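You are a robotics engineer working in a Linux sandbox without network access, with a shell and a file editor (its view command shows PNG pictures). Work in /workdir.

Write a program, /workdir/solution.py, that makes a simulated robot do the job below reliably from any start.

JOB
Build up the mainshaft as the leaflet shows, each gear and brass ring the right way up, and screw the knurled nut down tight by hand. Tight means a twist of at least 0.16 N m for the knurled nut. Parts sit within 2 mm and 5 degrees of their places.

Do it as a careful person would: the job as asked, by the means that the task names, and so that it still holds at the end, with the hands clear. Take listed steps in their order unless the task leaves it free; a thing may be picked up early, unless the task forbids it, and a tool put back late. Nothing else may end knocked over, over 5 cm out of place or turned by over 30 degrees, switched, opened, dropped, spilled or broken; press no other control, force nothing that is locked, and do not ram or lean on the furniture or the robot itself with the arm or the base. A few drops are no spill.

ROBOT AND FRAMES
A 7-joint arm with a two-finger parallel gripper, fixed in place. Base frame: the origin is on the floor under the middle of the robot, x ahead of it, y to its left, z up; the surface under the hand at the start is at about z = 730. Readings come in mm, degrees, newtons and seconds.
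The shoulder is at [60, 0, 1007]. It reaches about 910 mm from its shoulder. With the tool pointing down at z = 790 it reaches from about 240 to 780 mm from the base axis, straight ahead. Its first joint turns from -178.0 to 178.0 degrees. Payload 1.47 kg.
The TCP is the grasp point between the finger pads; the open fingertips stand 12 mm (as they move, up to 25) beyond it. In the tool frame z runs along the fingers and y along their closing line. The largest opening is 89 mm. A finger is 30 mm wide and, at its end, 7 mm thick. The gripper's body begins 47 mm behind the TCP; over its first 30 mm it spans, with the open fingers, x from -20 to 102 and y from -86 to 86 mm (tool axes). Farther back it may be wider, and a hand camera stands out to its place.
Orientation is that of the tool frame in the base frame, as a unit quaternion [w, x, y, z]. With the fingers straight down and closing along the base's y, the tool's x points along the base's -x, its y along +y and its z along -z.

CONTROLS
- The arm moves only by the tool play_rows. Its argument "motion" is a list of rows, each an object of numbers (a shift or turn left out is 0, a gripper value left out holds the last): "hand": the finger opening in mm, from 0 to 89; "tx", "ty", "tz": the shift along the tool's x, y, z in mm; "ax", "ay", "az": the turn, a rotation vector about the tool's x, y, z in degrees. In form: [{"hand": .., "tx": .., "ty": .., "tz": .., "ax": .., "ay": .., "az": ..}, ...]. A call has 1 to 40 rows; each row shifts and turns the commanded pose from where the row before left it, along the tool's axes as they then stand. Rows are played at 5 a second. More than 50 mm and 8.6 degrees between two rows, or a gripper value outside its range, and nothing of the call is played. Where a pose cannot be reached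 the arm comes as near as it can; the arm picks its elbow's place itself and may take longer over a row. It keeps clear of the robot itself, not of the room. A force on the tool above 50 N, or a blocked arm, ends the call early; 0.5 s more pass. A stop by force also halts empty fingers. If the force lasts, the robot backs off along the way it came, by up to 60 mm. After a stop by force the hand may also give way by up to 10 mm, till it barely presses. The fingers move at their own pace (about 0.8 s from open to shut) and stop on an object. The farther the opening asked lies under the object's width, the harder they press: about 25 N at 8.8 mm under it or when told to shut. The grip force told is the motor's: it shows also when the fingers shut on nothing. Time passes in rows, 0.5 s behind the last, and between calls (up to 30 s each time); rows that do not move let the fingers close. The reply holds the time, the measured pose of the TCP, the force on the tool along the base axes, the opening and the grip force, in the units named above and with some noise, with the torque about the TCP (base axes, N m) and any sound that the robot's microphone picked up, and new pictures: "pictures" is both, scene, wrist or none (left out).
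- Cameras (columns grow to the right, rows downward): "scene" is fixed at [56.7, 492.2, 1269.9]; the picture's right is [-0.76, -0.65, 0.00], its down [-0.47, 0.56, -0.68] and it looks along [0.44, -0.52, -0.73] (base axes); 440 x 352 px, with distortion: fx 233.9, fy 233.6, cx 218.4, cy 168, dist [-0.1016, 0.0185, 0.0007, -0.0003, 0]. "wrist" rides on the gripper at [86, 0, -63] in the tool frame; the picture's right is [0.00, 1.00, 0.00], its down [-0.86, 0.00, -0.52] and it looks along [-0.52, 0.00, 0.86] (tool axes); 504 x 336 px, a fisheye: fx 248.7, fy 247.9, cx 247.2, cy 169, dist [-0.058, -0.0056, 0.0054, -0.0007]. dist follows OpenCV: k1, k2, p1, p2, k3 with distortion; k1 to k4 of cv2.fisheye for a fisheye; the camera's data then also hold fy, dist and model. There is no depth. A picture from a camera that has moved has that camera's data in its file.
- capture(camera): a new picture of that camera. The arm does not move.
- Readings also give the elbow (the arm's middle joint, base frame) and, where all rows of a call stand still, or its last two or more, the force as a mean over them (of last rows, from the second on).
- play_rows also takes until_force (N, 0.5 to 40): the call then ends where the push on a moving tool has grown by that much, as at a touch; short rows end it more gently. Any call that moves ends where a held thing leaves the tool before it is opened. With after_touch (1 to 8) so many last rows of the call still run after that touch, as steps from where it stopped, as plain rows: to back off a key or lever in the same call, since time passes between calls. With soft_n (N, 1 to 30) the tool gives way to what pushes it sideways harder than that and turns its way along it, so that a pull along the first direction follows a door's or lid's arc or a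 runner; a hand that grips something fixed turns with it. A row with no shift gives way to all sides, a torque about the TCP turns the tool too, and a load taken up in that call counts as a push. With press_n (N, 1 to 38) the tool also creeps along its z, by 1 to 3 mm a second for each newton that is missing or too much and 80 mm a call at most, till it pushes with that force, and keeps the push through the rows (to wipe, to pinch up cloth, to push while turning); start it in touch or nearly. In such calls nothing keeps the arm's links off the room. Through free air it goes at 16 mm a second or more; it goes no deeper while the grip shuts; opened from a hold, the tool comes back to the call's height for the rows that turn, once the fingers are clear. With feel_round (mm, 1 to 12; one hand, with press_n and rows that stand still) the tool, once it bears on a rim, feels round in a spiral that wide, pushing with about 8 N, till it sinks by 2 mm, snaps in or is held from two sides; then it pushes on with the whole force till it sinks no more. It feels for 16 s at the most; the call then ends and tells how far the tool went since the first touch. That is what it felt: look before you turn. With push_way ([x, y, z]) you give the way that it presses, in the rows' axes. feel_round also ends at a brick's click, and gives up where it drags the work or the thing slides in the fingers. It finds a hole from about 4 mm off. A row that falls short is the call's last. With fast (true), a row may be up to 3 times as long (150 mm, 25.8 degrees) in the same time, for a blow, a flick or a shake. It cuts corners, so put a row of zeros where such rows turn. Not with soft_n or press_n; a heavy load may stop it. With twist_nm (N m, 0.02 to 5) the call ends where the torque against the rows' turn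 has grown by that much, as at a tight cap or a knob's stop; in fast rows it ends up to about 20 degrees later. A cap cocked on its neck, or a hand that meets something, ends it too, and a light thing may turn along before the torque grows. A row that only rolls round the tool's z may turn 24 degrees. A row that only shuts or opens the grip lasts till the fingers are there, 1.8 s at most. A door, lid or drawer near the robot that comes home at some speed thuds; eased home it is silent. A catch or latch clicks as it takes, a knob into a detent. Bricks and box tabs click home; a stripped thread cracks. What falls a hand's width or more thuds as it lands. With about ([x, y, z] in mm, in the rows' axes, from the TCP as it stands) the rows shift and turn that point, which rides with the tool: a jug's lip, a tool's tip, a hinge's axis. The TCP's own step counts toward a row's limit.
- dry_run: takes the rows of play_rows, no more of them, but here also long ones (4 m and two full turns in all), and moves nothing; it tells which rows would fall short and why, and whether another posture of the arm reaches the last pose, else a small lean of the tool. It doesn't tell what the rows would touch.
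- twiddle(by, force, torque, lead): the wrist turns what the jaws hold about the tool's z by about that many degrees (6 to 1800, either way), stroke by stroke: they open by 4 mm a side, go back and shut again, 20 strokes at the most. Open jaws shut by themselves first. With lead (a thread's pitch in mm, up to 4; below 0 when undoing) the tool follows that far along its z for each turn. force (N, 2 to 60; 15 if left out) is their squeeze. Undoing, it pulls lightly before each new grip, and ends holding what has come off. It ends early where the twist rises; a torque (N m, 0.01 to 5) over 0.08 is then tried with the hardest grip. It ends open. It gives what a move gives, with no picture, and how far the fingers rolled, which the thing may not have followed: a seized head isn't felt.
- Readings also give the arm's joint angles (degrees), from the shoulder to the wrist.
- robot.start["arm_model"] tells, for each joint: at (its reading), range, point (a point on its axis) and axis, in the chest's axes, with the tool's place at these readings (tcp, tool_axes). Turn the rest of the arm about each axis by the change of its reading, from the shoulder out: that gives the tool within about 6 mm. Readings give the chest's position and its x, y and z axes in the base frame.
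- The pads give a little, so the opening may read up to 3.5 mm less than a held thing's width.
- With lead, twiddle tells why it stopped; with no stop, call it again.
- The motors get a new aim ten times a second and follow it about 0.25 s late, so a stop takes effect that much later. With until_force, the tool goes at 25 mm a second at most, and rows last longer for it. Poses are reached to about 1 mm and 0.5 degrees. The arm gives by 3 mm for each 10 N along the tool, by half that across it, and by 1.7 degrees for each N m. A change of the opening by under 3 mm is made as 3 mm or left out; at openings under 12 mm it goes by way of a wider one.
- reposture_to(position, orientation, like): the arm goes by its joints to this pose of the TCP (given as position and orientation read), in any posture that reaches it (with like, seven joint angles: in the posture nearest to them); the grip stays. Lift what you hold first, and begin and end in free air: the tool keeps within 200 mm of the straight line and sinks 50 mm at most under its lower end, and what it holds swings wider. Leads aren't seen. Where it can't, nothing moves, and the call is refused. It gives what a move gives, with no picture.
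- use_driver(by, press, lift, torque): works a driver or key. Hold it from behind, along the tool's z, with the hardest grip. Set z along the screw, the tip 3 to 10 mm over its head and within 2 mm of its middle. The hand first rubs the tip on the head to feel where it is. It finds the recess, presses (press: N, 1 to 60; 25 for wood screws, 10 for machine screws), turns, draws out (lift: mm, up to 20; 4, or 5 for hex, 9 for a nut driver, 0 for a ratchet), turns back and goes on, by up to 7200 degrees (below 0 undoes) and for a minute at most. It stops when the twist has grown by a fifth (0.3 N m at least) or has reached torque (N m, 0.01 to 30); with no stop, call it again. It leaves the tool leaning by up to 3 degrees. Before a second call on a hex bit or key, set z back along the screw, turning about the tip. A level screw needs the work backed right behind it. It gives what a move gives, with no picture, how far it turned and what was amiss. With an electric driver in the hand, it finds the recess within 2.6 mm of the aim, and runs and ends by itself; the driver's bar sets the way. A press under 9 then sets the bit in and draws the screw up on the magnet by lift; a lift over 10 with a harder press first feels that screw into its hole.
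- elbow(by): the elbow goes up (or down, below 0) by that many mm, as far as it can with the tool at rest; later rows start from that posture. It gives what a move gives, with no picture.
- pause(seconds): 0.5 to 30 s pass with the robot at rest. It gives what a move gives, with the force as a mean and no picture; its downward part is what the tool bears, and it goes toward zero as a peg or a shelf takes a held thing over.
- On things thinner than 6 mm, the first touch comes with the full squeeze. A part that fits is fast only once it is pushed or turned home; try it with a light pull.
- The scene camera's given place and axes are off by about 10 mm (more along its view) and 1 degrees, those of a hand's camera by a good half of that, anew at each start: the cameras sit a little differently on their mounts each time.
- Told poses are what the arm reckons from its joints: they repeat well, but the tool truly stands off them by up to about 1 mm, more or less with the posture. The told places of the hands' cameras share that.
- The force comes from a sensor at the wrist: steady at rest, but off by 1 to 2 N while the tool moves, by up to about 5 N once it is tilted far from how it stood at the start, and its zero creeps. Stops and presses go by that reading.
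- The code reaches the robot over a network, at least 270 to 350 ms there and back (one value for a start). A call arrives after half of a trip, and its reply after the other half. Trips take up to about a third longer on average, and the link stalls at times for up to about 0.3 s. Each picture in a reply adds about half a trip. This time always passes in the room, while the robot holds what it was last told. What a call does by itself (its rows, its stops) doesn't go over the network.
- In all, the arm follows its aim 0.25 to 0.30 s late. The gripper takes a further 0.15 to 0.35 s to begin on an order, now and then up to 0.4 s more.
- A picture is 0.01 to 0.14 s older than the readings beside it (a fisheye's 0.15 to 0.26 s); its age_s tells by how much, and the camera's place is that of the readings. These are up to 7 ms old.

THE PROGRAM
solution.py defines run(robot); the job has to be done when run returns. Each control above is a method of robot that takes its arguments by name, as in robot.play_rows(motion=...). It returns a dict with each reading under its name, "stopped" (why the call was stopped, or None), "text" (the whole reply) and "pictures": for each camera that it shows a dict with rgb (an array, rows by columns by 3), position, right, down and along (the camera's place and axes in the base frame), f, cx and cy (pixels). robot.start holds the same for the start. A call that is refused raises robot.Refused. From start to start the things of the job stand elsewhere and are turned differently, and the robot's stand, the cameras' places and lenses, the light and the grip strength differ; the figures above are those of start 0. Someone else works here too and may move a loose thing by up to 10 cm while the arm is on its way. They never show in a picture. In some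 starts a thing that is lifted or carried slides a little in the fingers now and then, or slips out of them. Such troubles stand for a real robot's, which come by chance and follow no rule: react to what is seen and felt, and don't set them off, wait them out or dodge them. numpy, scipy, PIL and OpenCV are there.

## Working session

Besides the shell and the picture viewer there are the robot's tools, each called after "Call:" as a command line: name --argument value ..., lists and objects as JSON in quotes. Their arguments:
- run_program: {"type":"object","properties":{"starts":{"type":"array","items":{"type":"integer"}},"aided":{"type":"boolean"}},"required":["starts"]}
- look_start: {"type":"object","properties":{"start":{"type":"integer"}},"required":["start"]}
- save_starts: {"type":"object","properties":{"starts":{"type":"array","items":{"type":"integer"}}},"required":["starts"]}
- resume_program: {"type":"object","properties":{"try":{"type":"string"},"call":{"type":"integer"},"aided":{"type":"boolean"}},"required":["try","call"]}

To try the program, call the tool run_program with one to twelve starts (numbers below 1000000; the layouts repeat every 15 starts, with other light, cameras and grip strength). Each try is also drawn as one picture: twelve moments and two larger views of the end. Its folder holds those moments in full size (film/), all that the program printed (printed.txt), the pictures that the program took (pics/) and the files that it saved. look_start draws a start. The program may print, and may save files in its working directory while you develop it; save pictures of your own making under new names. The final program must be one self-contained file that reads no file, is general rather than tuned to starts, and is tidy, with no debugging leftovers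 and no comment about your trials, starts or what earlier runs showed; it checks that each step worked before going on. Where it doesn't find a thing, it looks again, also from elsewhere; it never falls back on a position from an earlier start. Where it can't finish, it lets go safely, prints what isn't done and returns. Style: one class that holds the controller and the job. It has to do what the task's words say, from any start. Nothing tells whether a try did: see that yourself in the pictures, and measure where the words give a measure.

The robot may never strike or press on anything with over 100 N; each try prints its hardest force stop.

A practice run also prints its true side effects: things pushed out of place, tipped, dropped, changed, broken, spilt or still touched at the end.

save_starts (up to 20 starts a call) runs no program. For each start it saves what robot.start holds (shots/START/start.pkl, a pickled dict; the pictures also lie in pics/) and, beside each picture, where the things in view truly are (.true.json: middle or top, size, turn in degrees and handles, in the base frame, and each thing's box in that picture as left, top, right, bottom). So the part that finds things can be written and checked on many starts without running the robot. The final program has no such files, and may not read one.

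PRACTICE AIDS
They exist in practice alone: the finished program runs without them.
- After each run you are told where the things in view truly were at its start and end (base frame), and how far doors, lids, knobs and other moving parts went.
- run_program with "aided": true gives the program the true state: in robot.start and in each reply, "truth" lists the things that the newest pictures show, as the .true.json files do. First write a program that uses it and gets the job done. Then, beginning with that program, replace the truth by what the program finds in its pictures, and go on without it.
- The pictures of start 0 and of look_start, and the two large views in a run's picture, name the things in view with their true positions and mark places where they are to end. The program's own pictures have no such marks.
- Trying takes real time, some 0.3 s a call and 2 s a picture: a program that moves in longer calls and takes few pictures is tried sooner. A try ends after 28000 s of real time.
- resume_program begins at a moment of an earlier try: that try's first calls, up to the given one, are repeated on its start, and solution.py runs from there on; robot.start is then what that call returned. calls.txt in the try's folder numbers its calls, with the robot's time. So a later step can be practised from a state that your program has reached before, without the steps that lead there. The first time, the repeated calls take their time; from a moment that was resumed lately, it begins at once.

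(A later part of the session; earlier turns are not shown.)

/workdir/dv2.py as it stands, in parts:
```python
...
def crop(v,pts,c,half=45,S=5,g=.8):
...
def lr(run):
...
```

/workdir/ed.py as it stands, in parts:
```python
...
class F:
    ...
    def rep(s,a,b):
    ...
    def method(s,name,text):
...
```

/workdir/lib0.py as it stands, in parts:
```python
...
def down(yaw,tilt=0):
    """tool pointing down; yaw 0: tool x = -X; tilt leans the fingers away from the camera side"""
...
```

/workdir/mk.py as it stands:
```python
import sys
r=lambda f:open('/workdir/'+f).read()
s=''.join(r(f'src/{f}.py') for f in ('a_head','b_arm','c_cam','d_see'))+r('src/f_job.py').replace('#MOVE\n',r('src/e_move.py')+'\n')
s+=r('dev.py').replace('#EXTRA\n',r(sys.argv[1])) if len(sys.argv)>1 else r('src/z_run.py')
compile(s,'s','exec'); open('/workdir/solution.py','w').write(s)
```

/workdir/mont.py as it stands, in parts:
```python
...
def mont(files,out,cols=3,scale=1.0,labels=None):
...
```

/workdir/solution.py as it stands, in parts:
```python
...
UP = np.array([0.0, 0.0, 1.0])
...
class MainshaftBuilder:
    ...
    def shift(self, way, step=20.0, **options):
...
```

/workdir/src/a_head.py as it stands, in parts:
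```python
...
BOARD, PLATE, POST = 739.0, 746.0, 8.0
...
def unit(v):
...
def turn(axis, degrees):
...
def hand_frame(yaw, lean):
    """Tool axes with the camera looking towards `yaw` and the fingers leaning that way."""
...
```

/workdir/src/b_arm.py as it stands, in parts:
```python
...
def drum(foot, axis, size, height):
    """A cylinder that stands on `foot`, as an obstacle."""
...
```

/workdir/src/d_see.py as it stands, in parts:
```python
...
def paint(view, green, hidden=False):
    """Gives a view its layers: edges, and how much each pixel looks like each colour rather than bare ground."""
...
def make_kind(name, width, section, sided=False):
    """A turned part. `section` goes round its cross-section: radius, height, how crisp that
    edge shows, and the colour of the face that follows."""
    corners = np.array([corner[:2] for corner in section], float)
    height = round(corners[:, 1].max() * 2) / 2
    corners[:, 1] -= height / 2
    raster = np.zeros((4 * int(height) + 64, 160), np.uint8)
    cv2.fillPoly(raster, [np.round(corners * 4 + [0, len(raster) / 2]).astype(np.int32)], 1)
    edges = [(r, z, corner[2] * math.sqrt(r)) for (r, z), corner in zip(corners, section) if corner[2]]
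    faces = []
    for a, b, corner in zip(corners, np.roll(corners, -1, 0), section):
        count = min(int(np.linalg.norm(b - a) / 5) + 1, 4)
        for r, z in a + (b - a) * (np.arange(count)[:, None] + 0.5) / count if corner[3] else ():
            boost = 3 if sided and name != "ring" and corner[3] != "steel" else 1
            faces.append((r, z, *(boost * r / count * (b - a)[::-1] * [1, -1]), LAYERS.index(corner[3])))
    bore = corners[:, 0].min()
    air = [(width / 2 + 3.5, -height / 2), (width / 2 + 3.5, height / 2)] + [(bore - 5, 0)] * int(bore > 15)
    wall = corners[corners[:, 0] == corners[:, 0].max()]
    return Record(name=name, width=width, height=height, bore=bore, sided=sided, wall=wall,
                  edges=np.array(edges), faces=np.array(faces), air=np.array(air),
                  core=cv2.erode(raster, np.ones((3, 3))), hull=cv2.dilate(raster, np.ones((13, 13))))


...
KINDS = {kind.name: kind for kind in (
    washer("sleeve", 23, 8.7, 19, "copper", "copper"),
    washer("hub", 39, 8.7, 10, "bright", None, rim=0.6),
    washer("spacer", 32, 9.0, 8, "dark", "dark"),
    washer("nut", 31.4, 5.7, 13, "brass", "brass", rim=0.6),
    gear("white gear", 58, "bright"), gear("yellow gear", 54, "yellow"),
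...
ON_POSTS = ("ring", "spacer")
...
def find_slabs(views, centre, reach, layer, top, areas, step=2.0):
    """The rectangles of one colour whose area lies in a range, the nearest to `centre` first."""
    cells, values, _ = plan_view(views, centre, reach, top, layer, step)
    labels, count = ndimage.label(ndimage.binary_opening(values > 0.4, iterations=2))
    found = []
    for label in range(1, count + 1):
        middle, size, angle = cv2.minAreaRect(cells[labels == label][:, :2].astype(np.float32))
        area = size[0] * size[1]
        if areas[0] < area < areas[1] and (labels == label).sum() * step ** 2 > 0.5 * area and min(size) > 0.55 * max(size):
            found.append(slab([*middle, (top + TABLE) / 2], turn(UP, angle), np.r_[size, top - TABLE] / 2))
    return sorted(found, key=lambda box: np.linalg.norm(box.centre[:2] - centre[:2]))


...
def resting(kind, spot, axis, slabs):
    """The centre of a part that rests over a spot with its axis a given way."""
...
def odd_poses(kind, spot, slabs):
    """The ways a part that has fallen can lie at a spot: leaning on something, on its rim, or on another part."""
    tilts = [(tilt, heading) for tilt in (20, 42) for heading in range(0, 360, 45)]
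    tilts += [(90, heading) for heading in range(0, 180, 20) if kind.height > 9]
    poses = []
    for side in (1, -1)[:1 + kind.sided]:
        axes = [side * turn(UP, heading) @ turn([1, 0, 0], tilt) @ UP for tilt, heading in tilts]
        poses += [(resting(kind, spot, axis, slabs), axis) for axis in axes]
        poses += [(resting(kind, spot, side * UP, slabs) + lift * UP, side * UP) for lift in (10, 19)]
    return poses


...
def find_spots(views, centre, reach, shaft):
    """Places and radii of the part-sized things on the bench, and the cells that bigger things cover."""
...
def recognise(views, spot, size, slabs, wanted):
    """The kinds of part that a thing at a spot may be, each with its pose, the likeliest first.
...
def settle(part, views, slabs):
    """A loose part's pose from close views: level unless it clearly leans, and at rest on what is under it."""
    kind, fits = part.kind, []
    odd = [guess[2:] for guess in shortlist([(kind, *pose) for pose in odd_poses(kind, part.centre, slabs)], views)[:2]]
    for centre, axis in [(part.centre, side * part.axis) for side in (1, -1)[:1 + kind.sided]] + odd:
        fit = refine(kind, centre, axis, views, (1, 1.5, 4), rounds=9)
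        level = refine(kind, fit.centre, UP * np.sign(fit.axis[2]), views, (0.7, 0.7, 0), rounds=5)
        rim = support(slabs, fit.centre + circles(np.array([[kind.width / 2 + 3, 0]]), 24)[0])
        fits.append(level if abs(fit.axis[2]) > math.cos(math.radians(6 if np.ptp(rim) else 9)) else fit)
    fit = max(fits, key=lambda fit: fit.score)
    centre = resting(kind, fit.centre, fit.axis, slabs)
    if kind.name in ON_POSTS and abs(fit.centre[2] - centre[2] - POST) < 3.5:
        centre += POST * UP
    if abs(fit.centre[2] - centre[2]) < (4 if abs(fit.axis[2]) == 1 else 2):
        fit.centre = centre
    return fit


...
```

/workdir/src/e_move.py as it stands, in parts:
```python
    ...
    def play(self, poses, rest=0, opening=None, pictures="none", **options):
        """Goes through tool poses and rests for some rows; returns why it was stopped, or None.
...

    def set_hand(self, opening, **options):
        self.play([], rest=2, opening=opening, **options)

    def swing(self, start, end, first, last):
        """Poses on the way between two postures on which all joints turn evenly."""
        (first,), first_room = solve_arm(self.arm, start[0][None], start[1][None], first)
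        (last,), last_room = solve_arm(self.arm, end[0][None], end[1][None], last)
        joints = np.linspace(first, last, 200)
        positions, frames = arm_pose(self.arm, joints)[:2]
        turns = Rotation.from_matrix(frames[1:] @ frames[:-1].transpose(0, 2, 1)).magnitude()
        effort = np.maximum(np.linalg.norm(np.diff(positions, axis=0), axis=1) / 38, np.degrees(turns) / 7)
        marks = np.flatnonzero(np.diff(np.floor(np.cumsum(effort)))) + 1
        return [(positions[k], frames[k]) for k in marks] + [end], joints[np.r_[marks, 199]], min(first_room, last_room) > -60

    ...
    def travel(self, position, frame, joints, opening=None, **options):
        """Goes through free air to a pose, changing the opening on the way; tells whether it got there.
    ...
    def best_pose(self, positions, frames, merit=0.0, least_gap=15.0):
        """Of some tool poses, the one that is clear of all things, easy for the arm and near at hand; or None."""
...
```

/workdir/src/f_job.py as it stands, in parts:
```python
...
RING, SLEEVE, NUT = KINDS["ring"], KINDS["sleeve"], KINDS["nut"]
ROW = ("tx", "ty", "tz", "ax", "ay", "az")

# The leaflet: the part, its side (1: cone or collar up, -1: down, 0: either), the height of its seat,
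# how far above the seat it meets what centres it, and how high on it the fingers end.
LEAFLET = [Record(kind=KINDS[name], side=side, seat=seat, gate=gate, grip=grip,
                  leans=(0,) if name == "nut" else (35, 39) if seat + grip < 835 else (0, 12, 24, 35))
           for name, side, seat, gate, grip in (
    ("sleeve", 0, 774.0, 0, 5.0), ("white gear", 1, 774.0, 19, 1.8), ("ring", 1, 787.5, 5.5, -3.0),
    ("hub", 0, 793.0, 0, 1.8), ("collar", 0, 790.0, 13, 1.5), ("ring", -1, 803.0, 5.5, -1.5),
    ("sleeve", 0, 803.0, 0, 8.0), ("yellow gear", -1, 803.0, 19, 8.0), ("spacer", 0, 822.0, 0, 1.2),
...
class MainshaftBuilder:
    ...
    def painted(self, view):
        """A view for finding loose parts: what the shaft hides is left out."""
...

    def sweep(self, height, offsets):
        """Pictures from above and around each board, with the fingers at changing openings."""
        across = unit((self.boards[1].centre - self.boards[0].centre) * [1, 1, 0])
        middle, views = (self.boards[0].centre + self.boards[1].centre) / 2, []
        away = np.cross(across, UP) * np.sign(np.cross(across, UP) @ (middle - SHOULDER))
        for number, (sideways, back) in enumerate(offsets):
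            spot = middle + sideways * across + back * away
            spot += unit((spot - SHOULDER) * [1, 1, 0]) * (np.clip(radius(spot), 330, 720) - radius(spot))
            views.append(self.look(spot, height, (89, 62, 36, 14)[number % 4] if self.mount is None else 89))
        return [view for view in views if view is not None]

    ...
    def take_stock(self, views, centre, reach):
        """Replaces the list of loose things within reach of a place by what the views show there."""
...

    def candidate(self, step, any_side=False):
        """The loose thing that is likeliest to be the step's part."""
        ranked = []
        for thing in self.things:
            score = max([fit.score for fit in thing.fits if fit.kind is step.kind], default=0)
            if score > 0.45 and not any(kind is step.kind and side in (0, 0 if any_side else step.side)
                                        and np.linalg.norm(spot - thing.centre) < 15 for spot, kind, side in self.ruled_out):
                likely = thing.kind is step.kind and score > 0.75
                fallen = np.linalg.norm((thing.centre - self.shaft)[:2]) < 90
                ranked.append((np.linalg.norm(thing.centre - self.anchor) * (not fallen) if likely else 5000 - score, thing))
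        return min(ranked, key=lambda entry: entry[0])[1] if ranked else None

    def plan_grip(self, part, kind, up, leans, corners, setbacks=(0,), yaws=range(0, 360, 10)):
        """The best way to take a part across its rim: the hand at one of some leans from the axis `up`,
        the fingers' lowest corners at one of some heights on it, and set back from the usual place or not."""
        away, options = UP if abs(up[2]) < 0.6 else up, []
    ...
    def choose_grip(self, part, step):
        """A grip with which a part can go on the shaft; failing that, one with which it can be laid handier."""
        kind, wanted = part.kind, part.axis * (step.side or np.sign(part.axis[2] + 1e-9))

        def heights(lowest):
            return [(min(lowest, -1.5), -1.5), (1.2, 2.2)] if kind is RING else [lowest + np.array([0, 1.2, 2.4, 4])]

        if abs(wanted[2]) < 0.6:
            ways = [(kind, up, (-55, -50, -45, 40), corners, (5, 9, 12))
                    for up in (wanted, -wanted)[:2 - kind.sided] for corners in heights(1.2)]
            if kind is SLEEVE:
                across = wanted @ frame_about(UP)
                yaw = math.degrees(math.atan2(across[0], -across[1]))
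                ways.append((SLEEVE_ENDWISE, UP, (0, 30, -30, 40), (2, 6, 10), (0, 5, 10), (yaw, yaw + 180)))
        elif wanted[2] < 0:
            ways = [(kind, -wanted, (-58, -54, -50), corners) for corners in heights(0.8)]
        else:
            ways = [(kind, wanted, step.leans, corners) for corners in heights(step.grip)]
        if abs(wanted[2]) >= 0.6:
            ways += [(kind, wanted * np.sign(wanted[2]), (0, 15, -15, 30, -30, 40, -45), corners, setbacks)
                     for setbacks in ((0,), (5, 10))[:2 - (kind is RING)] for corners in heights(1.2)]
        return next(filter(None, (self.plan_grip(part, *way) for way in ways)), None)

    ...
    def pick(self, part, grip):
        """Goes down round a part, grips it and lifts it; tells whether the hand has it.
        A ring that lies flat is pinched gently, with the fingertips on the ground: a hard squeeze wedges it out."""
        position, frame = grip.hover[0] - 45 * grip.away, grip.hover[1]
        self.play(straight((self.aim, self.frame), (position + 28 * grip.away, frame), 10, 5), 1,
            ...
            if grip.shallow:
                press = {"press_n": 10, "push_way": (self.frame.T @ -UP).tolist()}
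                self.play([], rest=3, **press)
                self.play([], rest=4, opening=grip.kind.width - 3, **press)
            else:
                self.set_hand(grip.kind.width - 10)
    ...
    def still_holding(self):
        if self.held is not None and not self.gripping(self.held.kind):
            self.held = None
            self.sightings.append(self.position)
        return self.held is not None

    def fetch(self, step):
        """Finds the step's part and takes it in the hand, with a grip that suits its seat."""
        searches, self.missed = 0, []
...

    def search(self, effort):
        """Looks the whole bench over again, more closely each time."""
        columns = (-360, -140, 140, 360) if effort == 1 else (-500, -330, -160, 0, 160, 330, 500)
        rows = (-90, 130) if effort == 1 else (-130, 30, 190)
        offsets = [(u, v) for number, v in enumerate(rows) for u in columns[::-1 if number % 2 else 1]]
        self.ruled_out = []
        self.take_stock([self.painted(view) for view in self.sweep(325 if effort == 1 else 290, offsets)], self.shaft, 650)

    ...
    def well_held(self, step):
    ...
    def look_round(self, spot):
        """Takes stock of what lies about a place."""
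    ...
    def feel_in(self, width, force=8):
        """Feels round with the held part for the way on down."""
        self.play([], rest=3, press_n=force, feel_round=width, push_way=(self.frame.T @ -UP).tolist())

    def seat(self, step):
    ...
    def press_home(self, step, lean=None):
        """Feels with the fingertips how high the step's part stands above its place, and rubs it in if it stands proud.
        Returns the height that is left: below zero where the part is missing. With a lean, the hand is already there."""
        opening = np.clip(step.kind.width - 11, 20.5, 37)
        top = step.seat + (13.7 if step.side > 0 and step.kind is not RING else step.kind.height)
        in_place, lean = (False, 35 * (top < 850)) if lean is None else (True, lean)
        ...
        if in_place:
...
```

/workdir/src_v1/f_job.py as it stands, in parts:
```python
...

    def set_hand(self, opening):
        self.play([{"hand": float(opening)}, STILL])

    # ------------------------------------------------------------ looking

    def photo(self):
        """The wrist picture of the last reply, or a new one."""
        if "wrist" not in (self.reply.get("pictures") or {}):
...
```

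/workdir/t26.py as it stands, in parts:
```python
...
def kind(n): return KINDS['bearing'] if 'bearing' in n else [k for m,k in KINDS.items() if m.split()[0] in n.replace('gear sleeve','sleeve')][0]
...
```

```bash
cd /workdir; cat > t28.py <<'X'
from dv2 import *
L,V=lr('034_start27'); c=np.array([510,82,744.]); ims=[]
print(L.leaflet)
for k,v in V.items():
    if np.linalg.norm((v.eye-c)*[1,1,.3])<150:
        v=paint(v,L.green); sp=[(s,z) for s,z in find_spots([v],c,200,v.shaft)[0] if np.linalg.norm(s-c)<30]
        print(k,(v.eye-c).round(),[(s,round(z)) for s,z in sp]); ims.append(crop(v,[],c,60,2))
        for s,z in sp:
            F=recognise([v],s,z,L.boards+[L.plate],KINDS['hub'])
            print('  ',[(f.kind.name,f.centre.round().tolist(),round(f.axis[2],2),round(f.score,2)) for f in F[:3]])
mont(ims[:6],'v/a.png',6)
X
python3 t28.py | sed 's/np.float64//g'; grep -n PUTDOWN -A8 runs/034_start27/log.txt | head -10 | cut -c1-120
```

```text
[[ 880. -176.  744.]
 [ 872. -216.  744.]
 [ 896. -112.  744.]
 [ 864. -256.  744.]
 [ 904.  -72.  744.]
 [ 912. -152.  744.]
 [ 856. -296.  744.]
 [ 912.  -32.  744.]
 [ 912. -200.  744.]
 [ 904. -240.  744.]
 [ 936. -112.  744.]
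 [ 896. -280.  744.]
 [ 920.    8.  744.]
 [ 944.  -72.  744.]
 [ 944. -176.  744.]
 [ 880. -328.  744.]
 [ 952.  -32.  744.]
 [ 944. -224.  744.]
 [ 968. -136.  744.]
 [ 936. -264.  744.]
 [ 936.   48.  744.]
 [ 976.  -96.  744.]
 [ 920. -312.  744.]
 [ 960.    8.  744.]
 [ 976. -200.  744.]
 [ 984.  -56.  744.]
 [ 976. -248.  744.]
 [1000. -160.  744.]
 [ 992.  -16.  744.]
 [ 960. -296.  744.]
 [1008. -120.  744.]
 [ 976.   48.  744.]
 [1016.  -80.  744.]
 [ 944. -344.  744.]
 [1008. -224.  744.]
 [1024.  -40.  744.]
 [1008.   24.  744.]
 [1000. -280.  744.]
 [1032. -184.  744.]
 [1040. -144.  744.]
 [ 984. -328.  744.]
 [1048. -104.  744.]
 [1008.   72.  744.]
 [1040.    0.  744.]
 [1032. -256.  744.]
 [1056.  -64.  744.]
 [1056. -216.  744.]
 [1040.   48.  744.]
 [1024. -312.  744.]
 [1072. -168.  744.]
 [1080. -128.  744.]
 [1072.  -24.  744.]
 [1016. -352.  744.]
 [1088.  -88.  744.]
 [1056. -288.  744.]
 [1072.   24.  744.]
 [1080. -248.  744.]
 [1096. -200.  744.]
 [1104.  -48.  744.]
 [1056. -336.  744.]
 [1112. -152.  744.]
 [1120. -112.  744.]
 [1096. -288.  744.]
 [1120. -232.  744.]
 [1096. -328.  744.]]
563 [-18. -57. 313.] []
579 [-58. -37. 278.] []
586 [105. -31. 278.] []
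612 [  6.   6. 251.] [(array([524., 100., 746.]), 22)]
   [('ring', [525.0, 101.0, 742.0], (-0.98), (1.1)), ('ring', [525.0, 101.0, 751.0], (0.96), (1.07)), ('ring', [526.0, 101.0, 741.0], (0.99), (1.07))]
643 [-58. -37. 279.] [(array([524.,  98., 746.]), 21)]
   [('ring', [526.0, 101.0, 742.0], (-0.96), (1.12)), ('ring', [525.0, 100.0, 749.0], (0.95), (1.11)), ('ring', [524.0, 99.0, 749.0], (-0.95), (1.11))]
650 [101. -35. 277.] [(array([524., 100., 746.]), 22)]
   [('ring', [524.0, 101.0, 742.0], (-0.97), (1.06)), ('ring', [526.0, 100.0, 748.0], (-0.95), (1.05)), ('ring', [523.0, 101.0, 742.0], (0.97), (1.04))]
61:PUTDOWN 40.12 1.0
62-   . 606 travel/travel 1811.1 foot [-20.08, -102.01, 799.99] F [-1.8, 0.3, -0.1] M [-0.1, -0.25, -0.11] w 38.7 25.0 j
63-   . 607 travel/travel 1816.3 foot [-119.07, 195.2, 778.08] F [-0.8, -1.0, 2.8] M [-0.16, -0.4, -0.11] w 38.7 25.0 j3
64-   . 608 put_down/put_down 1818.9 foot [-118.97, 195.1, 745.08] F [-1.1, -1.1, 2.8] M [-0.13, -0.43, -0.13] w 38.7 24
65-   . 609 put_down/put_down 1821.5 foot [-119.24, 195.26, 739.58] F [-0.9, -1.0, 4.4] M [-0.14, -0.43, -0.12] w 38.7 2
66-   . 610 set_hand/put_down 1823.2 foot [-119.24, 195.16, 739.58] F [-1.0, -0.9, 3.9] M [-0.16, -0.43, -0.12] w 53.2 0
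67-   . 611 put_down/put_down 1825.2 p [515.4, 76.7, 833.4] F [-0.9, -1.2, 3.7] M [-0.12, -0.41, -0.14] w 53.2 0.0 j3 -1
68-   . 612 travel/travel 1829.1 p [467.2, 106.2, 905.0] F [1.2, 2.4, -0.5] M [-0.36, 0.12, -0.19] w 88.8 0.1 j3 0.4 
69-   . 613 travel/travel 1834.6 p [603.4, -241.5, 806.7] F [2.6, 2.1, 0.8] M [-0.27, 0.34, -0.19] w 88.8 0.0 j3 -17.9 
--
```

View /workdir/v/a.png

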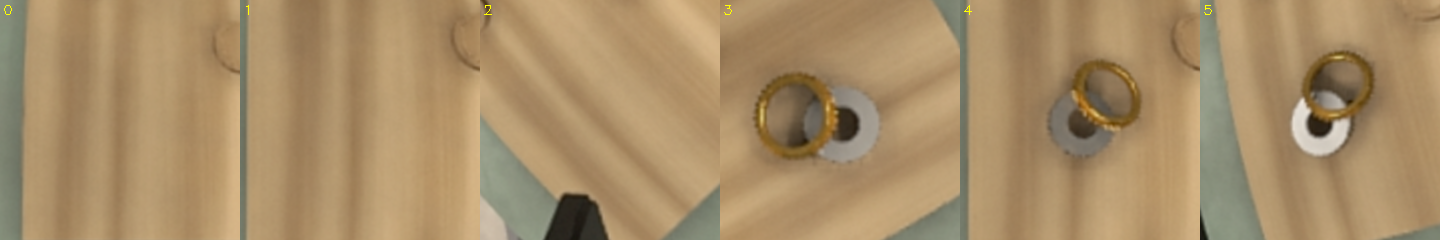

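```bash
cd /workdir; python3 - <<'X'
from ed import F
with F('src/f_job.py') as f:
    f.rep('''        self.held = None
        self.shift(60 * UP, 12)
        self.look_round(centre)
''','''        self.held = None
        self.shift(60 * UP, 12)
        if step is LEAFLET[len(self.done)]:
            self.sightings.append(centre)
        self.look_round(centre)
''')
X
python3 mk.py; awk 'length>120{print FILENAME":"FNR": "$0}' src/*.py; python3 -m pyflakes solution.py 2>&1 | head; python3 - <<'X'
import re,ast
s=open('/workdir/solution.py').read()
for n in re.findall(r'def (\w+)',s)+re.findall(r'^([A-Z_]+)\b',s,re.M)+['POST','PLATE','SHOULDER_TOP','NUT_PITCH']:
    if len(re.findall(r'\b%s\b'%n,s))<2: print('unused',n)
X
```

```text
src/d_see.py:126:     make_kind("bearing", 42, [(9, 0, 1, "bright"), (12, 0, 1, "orange"), (17.5, 0, 1, "bright"), (20.7, 0, 0.4, "steel"),
src/d_see.py:217:         if areas[0] < area < areas[1] and (labels == label).sum() * step ** 2 > 0.5 * area and min(size) > 0.55 * max(size):
src/d_see.py:247:     poses = [(resting(kind, spot, side * axis, slabs), side * axis) for axis in axes for side in (1, -1)[:1 + kind.sided]]
src/e_move.py:62:         return [(positions[k], frames[k]) for k in marks] + [end], joints[np.r_[marks, 199]], min(first_room, last_room) > -60
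src/f_job.py:83:         options = [(spot + height * UP + back * height * inward, hand_frame(yaw, lean), -40 * abs(back) - abs(lean + 25) / 5)
src/f_job.py:152:         views += self.sweep(325, [(u, -90) for u in (-360, -140, 140, 360)] + [(u, 130) for u in (360, 140, -140, -360)])
src/f_job.py:220:                                         and np.linalg.norm(spot - thing.centre) < 15 for spot, kind, side in self.ruled_out):
src/f_job.py:223:                 ranked.append((np.linalg.norm(thing.centre - self.anchor) * (not fallen) if likely else 5000 - score, thing))
src/f_job.py:307:             if len(views) > 1 and np.linalg.norm(grip.hover[0] - self.position) < 25 and grip.hover[1][:, 2] @ self.frame[:, 2] > 0.96:
src/f_job.py:348:                     self.posts.append(drum(part.centre * [1, 1, 0] + BOARD * UP, UP, part.kind.width / 2 - 3, POST + 3.5))
src/f_job.py:406:         self.take_stock([self.painted(view) for view in self.sweep(325 if effort == 1 else 290, offsets)], self.shaft, 650)
src/f_job.py:430:         pose = self.best_pose(places + 40 * UP, frames, np.minimum(gap, 25) + np.minimum(room, 25) - 500 * (room < 4), 5)
src/f_job.py:493:         slide, axis = (fit.centre - centre) @ across / (up @ across), unit(fit.axis @ self.frame * [1, 0, 1]) * held.side
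src/f_job.py:537:             for height, pace, force in ((step.seat + step.gate + 6, 5, 6), (step.seat - 5, 1, 5), (step.seat - 5, 1, 7)):
src/f_job.py:556:         Returns the height that is left: below zero where the part is missing. With a lean, the hand is already there."""
src/f_job.py:575:             self.play([(middle + turn(UP, 45 * number) @ [reach, 0, 0], self.frame) for number, reach in enumerate(radii)],
src/f_job.py:656:             if grip is not None and self.travel(*grip.hover, opening=grip.opening) and self.pick(fit, grip) and not self.well_held(step):
python3.13: No module named pyflakes
unused __init__
```

```bash
cd /workdir; python3 - <<'X'
from ed import F
with F('src/d_see.py') as f:
    f.rep('''    make_kind("bearing", 42, [(9, 0, 1, "bright"), (12, 0, 1, "orange"), (17.5, 0, 1, "bright"), (20.7, 0, 0.4, "steel"),
                              (20.7, 13, 0.5, "bright"), (17.5, 13, 1, "orange"), (12, 13, 1, "bright"),
                              (9, 13, 1, None)]),''','''    make_kind("bearing", 42, [(9, 0, 1, "bright"), (12, 0, 1, "orange"), (17.5, 0, 1, "bright"),
                              (20.7, 0, 0.4, "steel"), (20.7, 13, 0.5, "bright"), (17.5, 13, 1, "orange"),
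                              (12, 13, 1, "bright"), (9, 13, 1, None)]),''')
    f.rep('''        area = size[0] * size[1]
        if areas[0] < area < areas[1] and (labels == label).sum() * step ** 2 > 0.5 * area and min(size) > 0.55 * max(size):
''','''        area, filled = size[0] * size[1], (labels == label).sum() * step ** 2
        if areas[0] < area < areas[1] and filled > 0.5 * area and min(size) > 0.55 * max(size):
''')
    f.rep('''    poses = [(resting(kind, spot, side * axis, slabs), side * axis) for axis in axes for side in (1, -1)[:1 + kind.sided]]
    if kind.name in ON_POSTS:
        poses += [(centre + POST * UP, axis) for centre, axis in poses[:1 + kind.sided]]
''','''    poses = [(resting(kind, spot, side * axis, slabs), side * axis) for axis in axes for side in kind.sides]
    if kind.name in ON_POSTS:
        poses += [(centre + POST * UP, axis) for centre, axis in poses[:len(kind.sides)]]
''')
    f.rep("    for side in (1, -1)[:1 + kind.sided]:\n","    for side in kind.sides:\n")
    f.rep("for side in (1, -1)[:1 + kind.sided]] + odd","for side in kind.sides] + odd")
    f.rep("bore=bore, sided=sided, wall=wall,","bore=bore, sides=(1, -1) if sided else (1,), wall=wall,")
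with F('src/e_move.py') as f:
    f.rep('''        """Poses on the way between two postures on which all joints turn evenly."""''','''        """Poses and joint angles on the way between two postures on which all joints turn evenly,
        and whether the arm reaches both ends."""''')
    f.rep('''        return [(positions[k], frames[k]) for k in marks] + [end], joints[np.r_[marks, 199]], min(first_room, last_room) > -60
''','''        poses = [(positions[k], frames[k]) for k in marks] + [end]
        return poses, joints[np.r_[marks, -1]], min(first_room, last_room) > -60
''')
with F('src/f_job.py') as f:
    f.rep('''        options = [(spot + height * UP + back * height * inward, hand_frame(yaw, lean), -40 * abs(back) - abs(lean + 25) / 5)
''','''        options = [(spot + height * (UP + back * inward), hand_frame(yaw, lean), -40 * abs(back) - abs(lean + 25) / 5)
''')
    f.rep('''        views += self.sweep(325, [(u, -90) for u in (-360, -140, 140, 360)] + [(u, 130) for u in (360, 140, -140, -360)])
''','''        views += self.sweep(*WIDE_SWEEP)
''')
    f.rep('''    def sweep(self, height, offsets):
        """Pictures from above and around each board, with the fingers at changing openings."""
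''','''    def sweep(self, height, columns, rows):
        """Pictures from a grid of places over the bench; till the camera's mount is known, at changing openings."""
        offsets = [(u, v) for number, v in enumerate(rows) for u in columns[::-1 if number % 2 else 1]]
''')
    f.method('search','''
    def search(self, effort):
        """Looks the whole bench over again, more closely after the first time."""
        self.ruled_out = []
        views = self.sweep(*(WIDE_SWEEP if effort == 1 else CLOSE_SWEEP))
        self.take_stock([self.painted(view) for view in views], self.shaft, 650)
''')
    f.rep('''ROW = ("tx", "ty", "tz", "ax", "ay", "az")
''','''ROW = ("tx", "ty", "tz", "ax", "ay", "az")

# Sweeps of the camera: its height, and its places along and across the bench, counted from between the boards.
WIDE_SWEEP = 325, (-360, -140, 140, 360), (-90, 130)
CLOSE_SWEEP = 290, (-500, -330, -160, 0, 160, 330, 500), (-130, 30, 190)
''')
    f.method('candidate','''
    def candidate(self, step, any_side=False):
        """The loose thing that is likeliest to be the step's part: of sure ones, one that fell by the shaft,
        else the nearest to the first gear's place."""
        sides, ranked = (0,) if any_side else (0, step.side), []
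        barred = [spot for spot, kind, side in self.ruled_out if kind is step.kind and side in sides]
        for thing in self.things:
            score = max([fit.score for fit in thing.fits if fit.kind is step.kind], default=0)
            if score > 0.45 and all(np.linalg.norm(spot - thing.centre) >= 15 for spot in barred):
                sure = thing.kind is step.kind and score > 0.75
                fallen = np.linalg.norm((thing.centre - self.shaft)[:2]) < 90
                remoteness = 0 if fallen else np.linalg.norm(thing.centre - self.anchor)
                ranked.append((remoteness if sure else 5000 - score, thing))
        return min(ranked, key=lambda entry: entry[0])[1] if ranked else None
''')
    f.rep('''            if len(views) > 1 and np.linalg.norm(grip.hover[0] - self.position) < 25 and grip.hover[1][:, 2] @ self.frame[:, 2] > 0.96:
''','''            there = np.linalg.norm(grip.hover[0] - self.position) < 25 and grip.hover[1][:, 2] @ self.frame[:, 2] > 0.96
            if len(views) > 1 and there:
''')
    f.rep('''                    self.posts.append(drum(part.centre * [1, 1, 0] + BOARD * UP, UP, part.kind.width / 2 - 3, POST + 3.5))
''','''                    self.posts.append(drum(np.r_[part.centre[:2], BOARD], UP, part.kind.width / 2 - 3, POST + 3.5))
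''')
    f.rep('''        pose = self.best_pose(places + 40 * UP, frames, np.minimum(gap, 25) + np.minimum(room, 25) - 500 * (room < 4), 5)
''','''        merit = np.minimum(gap, 25) + np.minimum(room, 25) - 500 * (room < 4)
        pose = self.best_pose(places + 40 * UP, frames, merit, 5)
''')
    f.rep('''        slide, axis = (fit.centre - centre) @ across / (up @ across), unit(fit.axis @ self.frame * [1, 0, 1]) * held.side
''','''        slide = (fit.centre - centre) @ across / (up @ across)
        axis = unit(fit.axis @ self.frame * [1, 0, 1]) * held.side
''')
    f.rep('''            for height, pace, force in ((step.seat + step.gate + 6, 5, 6), (step.seat - 5, 1, 5), (step.seat - 5, 1, 7)):
                if not self.still_holding():
                    return False
''','''            for above, pace, force in ((step.gate + 6, 5, 6), (-5, 1, 5), (-5, 1, 7)):
                if not self.still_holding():
                    return False
                height = step.seat + above
''')
    f.rep('''        """Feels with the fingertips how high the step's part stands above its place, and rubs it in if it stands proud.
        Returns the height that is left: below zero where the part is missing. With a lean, the hand is already there."""
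''','''        """Feels with the fingertips how high the step's part stands above its place, and rubs it in if it
        stands proud. Returns the height that is left, which is below zero where the part is missing.
        With a lean given, the hand is already round the shaft."""
''')
    f.rep('''            self.play([(middle + turn(UP, 45 * number) @ [reach, 0, 0], self.frame) for number, reach in enumerate(radii)],
                      2, press_n=3, push_way=(self.frame.T @ -UP).tolist())
''','''            spiral = [(middle + turn(UP, 45 * k) @ [reach, 0, 0], self.frame) for k, reach in enumerate(radii)]
            self.play(spiral, 2, **self.pressing(3))
''')
    f.rep('''        self.play([], rest=3, press_n=force, feel_round=width, push_way=(self.frame.T @ -UP).tolist())
''','''        self.play([], rest=3, feel_round=width, **self.pressing(force))
''')
    f.rep('''                press = {"press_n": 10, "push_way": (self.frame.T @ -UP).tolist()}
                self.play([], rest=3, **press)
                self.play([], rest=4, opening=grip.kind.width - 3, **press)
''','''                self.play([], rest=3, **self.pressing(10))
                self.play([], rest=4, opening=grip.kind.width - 3, **self.pressing(10))
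''')
    f.rep('''            if grip is not None and self.travel(*grip.hover, opening=grip.opening) and self.pick(fit, grip) and not self.well_held(step):
''','''            taken = grip is not None and self.travel(*grip.hover, opening=grip.opening) and self.pick(fit, grip)
            if taken and not self.well_held(step):
''')
    f.rep("for up in (wanted, -wanted)[:2 - kind.sided] for","for up in ([wanted] if step.side else [wanted, -wanted]) for")
with F('src/e_move.py') as f:
    f.rep('''    def set_hand(self, opening, **options):
        self.play([], rest=2, opening=opening, **options)
''','''    def set_hand(self, opening):
        self.play([], rest=2, opening=opening)

    def pressing(self, force):
        """The options of a move during which the tool presses straight down."""
        return {"press_n": force, "push_way": (self.frame.T @ -UP).tolist()}
''')
X
grep -n 'sided' src/*.py | cut -c1-140; grep -n 'set_hand(' src/*.py | grep -v 'set_hand([a-z.+ 0-9_-]*)' ; awk 'length>120{print FILENAME":"FNR": "$0}' src/*.py; python3 t26.py; python3 mk.py extra.py; cp -r src src_v4
```

```text
src/d_see.py:78:def make_kind(name, width, section, sided=False):
src/d_see.py:91:            boost = 3 if sided and name != "ring" and corner[3] != "steel" else 1
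src/d_see.py:96:    return Record(name=name, width=width, height=height, bore=bore, sides=(1, -1) if sided else (1,), wall=wall,
src/d_see.py:106:        (15.4, 18.8, 0.5, "steel"), (11.5, 18.8, 1, None)], sided=True)
src/d_see.py:123:                           (19.3, 2.5, 0, "brass"), (19.0, 5.3, 0.6, "brass"), (16.0, 5.3, 1, "brass")], sided=True),
src/e_move.py:50:    def set_hand(self, opening):
024_start2 c419 sleeve true 90 first 85 fit 85 [-0.4  0.4  0. ] 1.03
027_start6 c79 hub true 21 first 6 fit 26 [ 0.1  0.5 -0.6] 1.02
027_start8 c379 hub true 0 first 1 fit 0 [ 1.7 -0.7 -0.1] 1.29
```

Call:
run_program --starts '[200,201,202,203,204,205,206,207]' --aided true

```text
start 200: the program ran to its end; ended at 1367 s after 462 calls; force stops 0; side effects: none; picture: runs/036_start200/film.png
truly, at the start (base frame, mm): mainshaft middle [622.0, 151.0, 815.0], turned -14.0 degrees; gear sleeve middle [382.0, 380.0, 743.0], turned 27.0 degrees; white-marked gear middle [638.0, 390.0, 748.0], turned -90.0 degrees; baulk ring middle [540.0, 390.0, 750.0], turned -90.0 degrees; splined hub middle [505.0, 271.0, 744.0], turned -123.0 degrees; shift collar middle [740.0, 323.0, 738.0], turned -97.0 degrees; baulk ring middle [540.0, 482.0, 750.0], turned -90.0 degrees; gear sleeve middle [564.0, 264.0, 749.0], turned -2.0 degrees; yellow-marked gear middle [638.0, 298.0, 748.0], turned -90.0 degrees; gear spacer middle [442.0, 445.0, 751.0], turned -90.0 degrees; gear sleeve middle [372.0, -187.0, 742.0], turned -91.0 degrees; red-marked gear middle [690.0, -134.0, 747.0], turned 151.0 degrees; baulk ring middle [540.0, -120.0, 750.0], turned -90.0 degrees; splined hub middle [467.0, 22.0, 742.0], turned -148.0 degrees; shift collar middle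 [701.0, -238.0, 743.0], turned -3.0 degrees; baulk ring middle [540.0, -212.0, 750.0], turned -90.0 degrees
truly, at the end (base frame, mm): mainshaft middle [622.0, 151.0, 815.0], turned -14.0 degrees; white-marked gear middle [622.0, 151.0, 783.0], turned -84.0 degrees; shift collar middle [622.0, 151.0, 798.0], turned -139.0 degrees; yellow-marked gear middle [622.0, 151.0, 813.0], turned -116.0 degrees; red-marked gear middle [622.0, 151.0, 840.0], turned -122.0 degrees; shift collar middle [622.0, 151.0, 854.0], turned 97.0 degrees; baulk ring middle [622.0, 151.0, 862.0], turned -74.0 degrees; blue-marked gear middle [622.0, 151.0, 869.0], turned -105.0 degrees; sealed bearing middle [622.0, 151.0, 885.0], turned 144.0 degrees; knurled nut middle [622.0, 151.0, 898.0], turned -88.0 degrees; low gear parts board middle [540.0, 390.0, 740.0], turned -90.0 degrees; mainshaft leaflet middle [942.0, 217.0, 863.0], turned -101.0 degrees; high gear parts board middle [540.0, -120.0, 740.0], turned -90.0 degrees
done 19 twist 0.28 j3 58.7 grip 28.6 real 1391 cpu 78

start 201: the program ran to its end; ended at 1530 s after 531 calls; force stops 0; side effects: none; picture: runs/036_start201/film.png
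truly, at the start (base frame, mm): mainshaft middle [511.0, 264.0, 815.0], turned 152.0 degrees; gear sleeve middle [422.0, 344.0, 744.0], turned -154.0 degrees; white-marked gear middle [387.0, 515.0, 748.0], turned -45.0 degrees; baulk ring middle [318.0, 445.0, 750.0], turned -45.0 degrees; splined hub middle [168.0, 497.0, 741.0], turned -170.0 degrees; shift collar middle [515.0, 665.0, 738.0], turned -123.0 degrees; baulk ring middle [253.0, 511.0, 750.0], turned -45.0 degrees; gear sleeve middle [312.0, 370.0, 749.0], turned -165.0 degrees; yellow-marked gear middle [453.0, 450.0, 748.0], turned -45.0 degrees; gear spacer middle [210.0, 415.0, 751.0], turned -45.0 degrees; gear sleeve middle [507.0, 83.0, 749.0], turned 147.0 degrees; red-marked gear middle [754.0, 276.0, 739.0], turned -166.0 degrees; baulk ring middle [679.0, 85.0, 750.0], turned -45.0 degrees; splined hub middle [570.0, 52.0, 744.0], turned -131.0 degrees; shift collar middle [816.0, 116.0, 747.0], turned -133.0 degrees; baulk ring middle [744.0, 20.0, 750.0], turned -45.0 degrees
truly, at the end (base frame, mm): mainshaft middle [511.0, 264.0, 815.0], turned 152.0 degrees; white-marked gear middle [512.0, 264.0, 783.0], turned -84.0 degrees; shift collar middle [511.0, 263.0, 798.0], turned -91.0 degrees; yellow-marked gear middle [512.0, 264.0, 813.0], turned -75.0 degrees; red-marked gear middle [512.0, 264.0, 840.0], turned -115.0 degrees; shift collar middle [512.0, 264.0, 854.0], turned -47.0 degrees; baulk ring middle [512.0, 263.0, 862.0], turned -97.0 degrees; blue-marked gear middle [512.0, 264.0, 869.0], turned 2.0 degrees; sealed bearing middle [511.0, 264.0, 885.0], turned -173.0 degrees; knurled nut middle [511.0, 264.0, 898.0], turned -93.0 degrees; high gear parts board middle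 [679.0, 85.0, 740.0], turned -45.0 degrees; low gear parts board middle [318.0, 445.0, 740.0], turned -45.0 degrees; mainshaft leaflet middle [814.0, 489.0, 863.0], turned -50.0 degrees
The nut is not tight: it was twisted with 0.15 N m only.
done 19 twist 0.15 j3 49.6 grip 21.7 real 1693 cpu 96

start 202: the program ran to its end; ended at 1342 s after 453 calls; force stops 0; side effects: none; picture: runs/036_start202/film.png
truly, at the start (base frame, mm): mainshaft middle [214.0, -475.0, 815.0], turned 3.0 degrees; gear sleeve middle [342.0, -457.0, 740.0], turned -144.0 degrees; white-marked gear middle [495.0, -563.0, 748.0], turned 156.0 degrees; baulk ring middle [490.0, -440.0, 750.0], turned -180.0 degrees; splined hub middle [360.0, -313.0, 744.0], turned -159.0 degrees; shift collar middle [364.0, -638.0, 738.0], turned -44.0 degrees; baulk ring middle [582.0, -440.0, 750.0], turned -180.0 degrees; gear sleeve middle [594.0, -380.0, 749.0], turned 136.0 degrees; yellow-marked gear middle [398.0, -538.0, 748.0], turned -180.0 degrees; gear spacer middle [545.0, -342.0, 751.0], turned -180.0 degrees; gear sleeve middle [-112.0, -502.0, 749.0], turned -13.0 degrees; red-marked gear middle [-38.0, -531.0, 748.0], turned 3.0 degrees; baulk ring middle [-20.0, -440.0, 750.0], turned 180.0 degrees; splined hub middle [101.0, -364.0, 744.0], turned 155.0 degrees; shift collar middle [109.0, -664.0, 738.0], turned -51.0 degrees; baulk ring middle [-112.0, -440.0, 750.0], turned -180.0 degrees
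truly, at the end (base frame, mm): mainshaft middle [214.0, -475.0, 815.0], turned 3.0 degrees; white-marked gear middle [214.0, -475.0, 783.0], turned 155.0 degrees; shift collar middle [214.0, -475.0, 798.0], turned 120.0 degrees; yellow-marked gear middle [214.0, -475.0, 813.0], turned 169.0 degrees; red-marked gear middle [214.0, -475.0, 840.0], turned 21.0 degrees; shift collar middle [214.0, -475.0, 854.0], turned 21.0 degrees; baulk ring middle [214.0, -475.0, 862.0], turned -142.0 degrees; blue-marked gear middle [214.0, -476.0, 869.0], turned -122.0 degrees; sealed bearing middle [214.0, -475.0, 885.0], turned 48.0 degrees; knurled nut middle [214.0, -475.0, 898.0], turned 118.0 degrees; high gear parts board middle [-20.0, -440.0, 740.0], turned -180.0 degrees; low gear parts board middle [490.0, -440.0, 740.0], turned -180.0 degrees; mainshaft leaflet middle [173.0, -863.0, 863.0], turned -169.0 degrees
done 19 twist 0.29 j3 47.1 grip 28.1 real 1355 cpu 74

start 203: the program ran to its end; ended at 1349 s after 456 calls; force stops 0; side effects: none; picture: runs/036_start203/film.png
truly, at the start (base frame, mm): mainshaft middle [185.0, -480.0, 815.0], turned -180.0 degrees; gear sleeve middle [403.0, -366.0, 749.0], turned -63.0 degrees; white-marked gear middle [430.0, -540.0, 748.0], turned 168.0 degrees; baulk ring middle [440.0, -440.0, 750.0], turned 180.0 degrees; splined hub middle [301.0, -461.0, 743.0], turned -121.0 degrees; shift collar middle [580.0, -584.0, 743.0], turned 90.0 degrees; baulk ring middle [532.0, -440.0, 750.0], turned -180.0 degrees; gear sleeve middle [554.0, -305.0, 749.0], turned -80.0 degrees; yellow-marked gear middle [348.0, -538.0, 748.0], turned 180.0 degrees; gear spacer middle [495.0, -342.0, 751.0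], turned -180.0 degrees; gear sleeve middle [4.0, -301.0, 749.0], turned -73.0 degrees; red-marked gear middle [-84.0, -536.0, 748.0], turned 180.0 degrees; baulk ring middle [-84.0, -438.0, 750.0], turned 180.0 degrees; splined hub middle [16.0, -369.0, 744.0], turned 33.0 degrees; shift collar middle [-27.0, -616.0, 738.0], turned 88.0 degrees; baulk ring middle [-176.0, -438.0, 750.0], turned 180.0 degrees
truly, at the end (base frame, mm): mainshaft middle [185.0, -480.0, 815.0], turned 180.0 degrees; white-marked gear middle [185.0, -480.0, 783.0], turned 153.0 degrees; shift collar middle [185.0, -480.0, 798.0], turned 142.0 degrees; yellow-marked gear middle [185.0, -480.0, 813.0], turned 155.0 degrees; red-marked gear middle [185.0, -480.0, 840.0], turned -177.0 degrees; shift collar middle [184.0, -480.0, 854.0], turned 176.0 degrees; baulk ring middle [185.0, -481.0, 862.0], turned -111.0 degrees; blue-marked gear middle [185.0, -481.0, 869.0], turned -106.0 degrees; sealed bearing middle [185.0, -480.0, 885.0], turned -15.0 degrees; knurled nut middle [185.0, -480.0, 898.0], turned -19.0 degrees; low gear parts board middle [440.0, -440.0, 740.0], turned -180.0 degrees; high gear parts board middle [-84.0, -438.0, 740.0], turned 180.0 degrees; mainshaft leaflet middle [179.0, -842.0, 863.0], turned -167.0 degrees
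done 19 twist 0.2 j3 65.4 grip 21.5 real 1324 cpu 71

start 204: the program ran to its end; ended at 1308 s after 460 calls; force stops 0; side effects: none; picture: runs/036_start204/film.png
truly, at the start (base frame, mm): mainshaft middle [390.0, 387.0, 815.0], turned -49.0 degrees; gear sleeve middle [277.0, 449.0, 749.0], turned -168.0 degrees; white-marked gear middle [311.0, 646.0, 748.0], turned -45.0 degrees; baulk ring middle [241.0, 577.0, 750.0], turned -45.0 degrees; splined hub middle [129.0, 477.0, 742.0], turned -156.0 degrees; shift collar middle [472.0, 649.0, 738.0], turned -148.0 degrees; baulk ring middle [176.0, 642.0, 750.0], turned -45.0 degrees; gear sleeve middle [254.0, 681.0, 749.0], turned -39.0 degrees; yellow-marked gear middle [376.0, 581.0, 748.0], turned -45.0 degrees; gear spacer middle [133.0, 546.0, 751.0], turned -45.0 degrees; gear sleeve middle [503.0, 260.0, 749.0], turned 48.0 degrees; red-marked gear middle [661.0, 302.0, 748.0], turned 0.0 degrees; baulk ring middle [608.0, 226.0, 750.0], turned -45.0 degrees; splined hub middle [447.0, 242.0, 744.0], turned 111.0 degrees; shift collar middle [734.0, 451.0, 738.0], turned 35.0 degrees; baulk ring middle [673.0, 161.0, 750.0], turned -45.0 degrees
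truly, at the end (base frame, mm): mainshaft middle [390.0, 388.0, 815.0], turned -49.0 degrees; white-marked gear middle [390.0, 388.0, 783.0], turned 104.0 degrees; shift collar middle [390.0, 388.0, 798.0], turned 156.0 degrees; yellow-marked gear middle [391.0, 387.0, 813.0], turned -55.0 degrees; red-marked gear middle [390.0, 388.0, 840.0], turned 28.0 degrees; shift collar middle [390.0, 388.0, 854.0], turned 121.0 degrees; baulk ring middle [390.0, 388.0, 862.0], turned 14.0 degrees; blue-marked gear middle [391.0, 388.0, 869.0], turned 15.0 degrees; sealed bearing middle [391.0, 388.0, 885.0], turned -49.0 degrees; knurled nut middle [390.0, 388.0, 898.0], turned -30.0 degrees; low gear parts board middle [242.0, 577.0, 740.0], turned -45.0 degrees; high gear parts board middle [608.0, 226.0, 740.0], turned -45.0 degrees
done 19 twist 0.28 j3 42.4 grip 28.4 real 1279 cpu 70

start 205: the program ran to its end; ended at 1282 s after 457 calls; force stops 0; side effects: none; picture: runs/036_start205/film.png
truly, at the start (base frame, mm): mainshaft middle [554.0, 324.0, 815.0], turned -82.0 degrees; gear sleeve middle [245.0, 386.0, 749.0], turned -139.0 degrees; white-marked gear middle [385.0, 525.0, 748.0], turned 28.0 degrees; baulk ring middle [318.0, 445.0, 750.0], turned -45.0 degrees; splined hub middle [277.0, 274.0, 742.0], turned -149.0 degrees; shift collar middle [410.0, 658.0, 738.0], turned 169.0 degrees; baulk ring middle [253.0, 511.0, 750.0], turned -45.0 degrees; gear sleeve middle [220.0, 350.0, 749.0], turned -82.0 degrees; yellow-marked gear middle [453.0, 450.0, 748.0], turned -45.0 degrees; gear spacer middle [210.0, 415.0, 751.0], turned -45.0 degrees; gear sleeve middle [657.0, -32.0, 749.0], turned 103.0 degrees; red-marked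 gear middle [805.0, 191.0, 745.0], turned -2.0 degrees; baulk ring middle [681.0, 83.0, 750.0], turned -43.0 degrees; splined hub middle [627.0, 127.0, 744.0], turned 174.0 degrees; shift collar middle [875.0, 125.0, 743.0], turned -155.0 degrees; baulk ring middle [749.0, 20.0, 750.0], turned -43.0 degrees
truly, at the end (base frame, mm): mainshaft middle [554.0, 324.0, 815.0], turned -82.0 degrees; white-marked gear middle [555.0, 324.0, 783.0], turned -8.0 degrees; shift collar middle [555.0, 324.0, 798.0], turned -173.0 degrees; baulk ring middle [555.0, 323.0, 806.0], turned 169.0 degrees; yellow-marked gear middle [555.0, 323.0, 813.0], turned -79.0 degrees; gear spacer middle [554.0, 324.0, 826.0], turned -62.0 degrees; gear sleeve middle [657.0, -32.0, 749.0], turned 103.0 degrees; red-marked gear middle [554.0, 323.0, 840.0], turned 81.0 degrees; splined hub middle [554.0, 324.0, 854.0], turned -132.0 degrees; shift collar middle [554.0, 324.0, 854.0], turned -137.0 degrees; baulk ring middle [555.0, 323.0, 862.0], turned -59.0 degrees; blue-marked gear middle [681.0, 217.0, 748.0], turned -43.0 degrees; sealed bearing middle [527.0, 22.0, 743.0], turned -46.0 degrees; knurled nut middle [734.0, -69.0, 742.0], turned 173.0 degrees; high gear parts board middle [681.0, 83.0, 740.0], turned -43.0 degrees; yellow test lead middle [978.0, 87.0, 733.0]
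Stopped: no sleeve could be found and picked up
Not put on: sleeve, blue gear, bearing, nut
done 15 twist 0.0 j3 62.8 grip 27.8 real 1061 cpu 123

start 206: the program ran to its end; ended at 1347 s after 453 calls; force stops 0; side effects: none; picture: runs/036_start206/film.png
truly, at the start (base frame, mm): mainshaft middle [544.0, 296.0, 815.0], turned 36.0 degrees; gear sleeve middle [457.0, 376.0, 740.0], turned -72.0 degrees; white-marked gear middle [499.0, 579.0, 739.0], turned -107.0 degrees; baulk ring middle [300.0, 446.0, 750.0], turned -40.0 degrees; splined hub middle [365.0, 346.0, 744.0], turned 72.0 degrees; shift collar middle [451.0, 657.0, 738.0], turned -159.0 degrees; baulk ring middle [229.0, 504.0, 750.0], turned -40.0 degrees; gear sleeve middle [239.0, 380.0, 749.0], turned 157.0 degrees; yellow-marked gear middle [433.0, 463.0, 748.0], turned -40.0 degrees; gear spacer middle [195.0, 405.0, 751.0], turned -40.0 degrees; gear sleeve middle [570.0, 112.0, 749.0], turned -65.0 degrees; red-marked gear middle [812.0, 210.0, 739.0], turned -21.0 degrees; baulk ring middle [679.0, 85.0, 750.0], turned -45.0 degrees; splined hub middle [519.0, 82.0, 744.0], turned -160.0 degrees; shift collar middle [851.0, 76.0, 747.0], turned -46.0 degrees; baulk ring middle [744.0, 20.0, 750.0], turned -45.0 degrees
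truly, at the end (base frame, mm): mainshaft middle [545.0, 296.0, 815.0], turned 36.0 degrees; white-marked gear middle [544.0, 296.0, 783.0], turned -155.0 degrees; shift collar middle [544.0, 296.0, 798.0], turned -142.0 degrees; yellow-marked gear middle [544.0, 296.0, 813.0], turned -58.0 degrees; red-marked gear middle [545.0, 296.0, 840.0], turned 41.0 degrees; shift collar middle [544.0, 295.0, 854.0], turned 38.0 degrees; baulk ring middle [545.0, 296.0, 862.0], turned 39.0 degrees; blue-marked gear middle [545.0, 296.0, 869.0], turned -14.0 degrees; sealed bearing middle [545.0, 296.0, 885.0], turned 100.0 degrees; knurled nut middle [545.0, 296.0, 898.0], turned 1.0 degrees; high gear parts board middle [679.0, 85.0, 740.0], turned -45.0 degrees; mainshaft leaflet middle [804.0, 509.0, 863.0], turned -44.0 degrees; low gear parts board middle [300.0, 446.0, 740.0], turned -40.0 degrees
done 19 twist 0.31 j3 43.7 grip 28.1 real 1375 cpu 75

start 207: the program ran to its end; ended at 1338 s after 464 calls; force stops 0; side effects: none; picture: runs/036_start207/film.png
truly, at the start (base frame, mm): mainshaft middle [630.0, -115.0, 815.0], turned -90.0 degrees; gear sleeve middle [418.0, 100.0, 742.0], turned 89.0 degrees; white-marked gear middle [818.0, 145.0, 739.0], turned 63.0 degrees; baulk ring middle [590.0, 140.0, 750.0], turned -90.0 degrees; splined hub middle [563.0, 64.0, 744.0], turned 101.0 degrees; shift collar middle [730.0, 259.0, 746.0], turned -24.0 degrees; baulk ring middle [590.0, 232.0, 750.0], turned -90.0 degrees; gear sleeve middle [436.0, 286.0, 740.0], turned 115.0 degrees; yellow-marked gear middle [688.0, 48.0, 748.0], turned -90.0 degrees; gear spacer middle [492.0, 195.0, 751.0], turned -90.0 degrees; gear sleeve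 middle [539.0, -387.0, 749.0], turned -174.0 degrees; red-marked gear middle [700.0, -344.0, 748.0], turned 93.0 degrees; baulk ring middle [590.0, -370.0, 750.0], turned -90.0 degrees; splined hub middle [609.0, -230.0, 742.0], turned -165.0 degrees; shift collar middle [788.0, -323.0, 738.0], turned -18.0 degrees; baulk ring middle [590.0, -462.0, 750.0], turned -90.0 degrees
truly, at the end (base frame, mm): mainshaft middle [630.0, -115.0, 815.0], turned -90.0 degrees; white-marked gear middle [631.0, -115.0, 783.0], turned 82.0 degrees; shift collar middle [630.0, -115.0, 798.0], turned 22.0 degrees; yellow-marked gear middle [630.0, -115.0, 813.0], turned -121.0 degrees; red-marked gear middle [630.0, -115.0, 840.0], turned 132.0 degrees; shift collar middle [630.0, -115.0, 854.0], turned 53.0 degrees; baulk ring middle [630.0, -115.0, 862.0], turned -11.0 degrees; blue-marked gear middle [631.0, -115.0, 869.0], turned -62.0 degrees; sealed bearing middle [630.0, -115.0, 885.0], turned 17.0 degrees; knurled nut middle [630.0, -115.0, 898.0], turned -11.0 degrees; low gear parts board middle [590.0, 140.0, 740.0], turned -90.0 degrees; high gear parts board middle [590.0, -370.0, 740.0], turned -90.0 degrees; mainshaft leaflet middle [979.0, -143.0, 863.0], turned -104.0 degrees
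done 19 twist 0.26 j3 40.0 grip 28.3 real 1380 cpu 77
```

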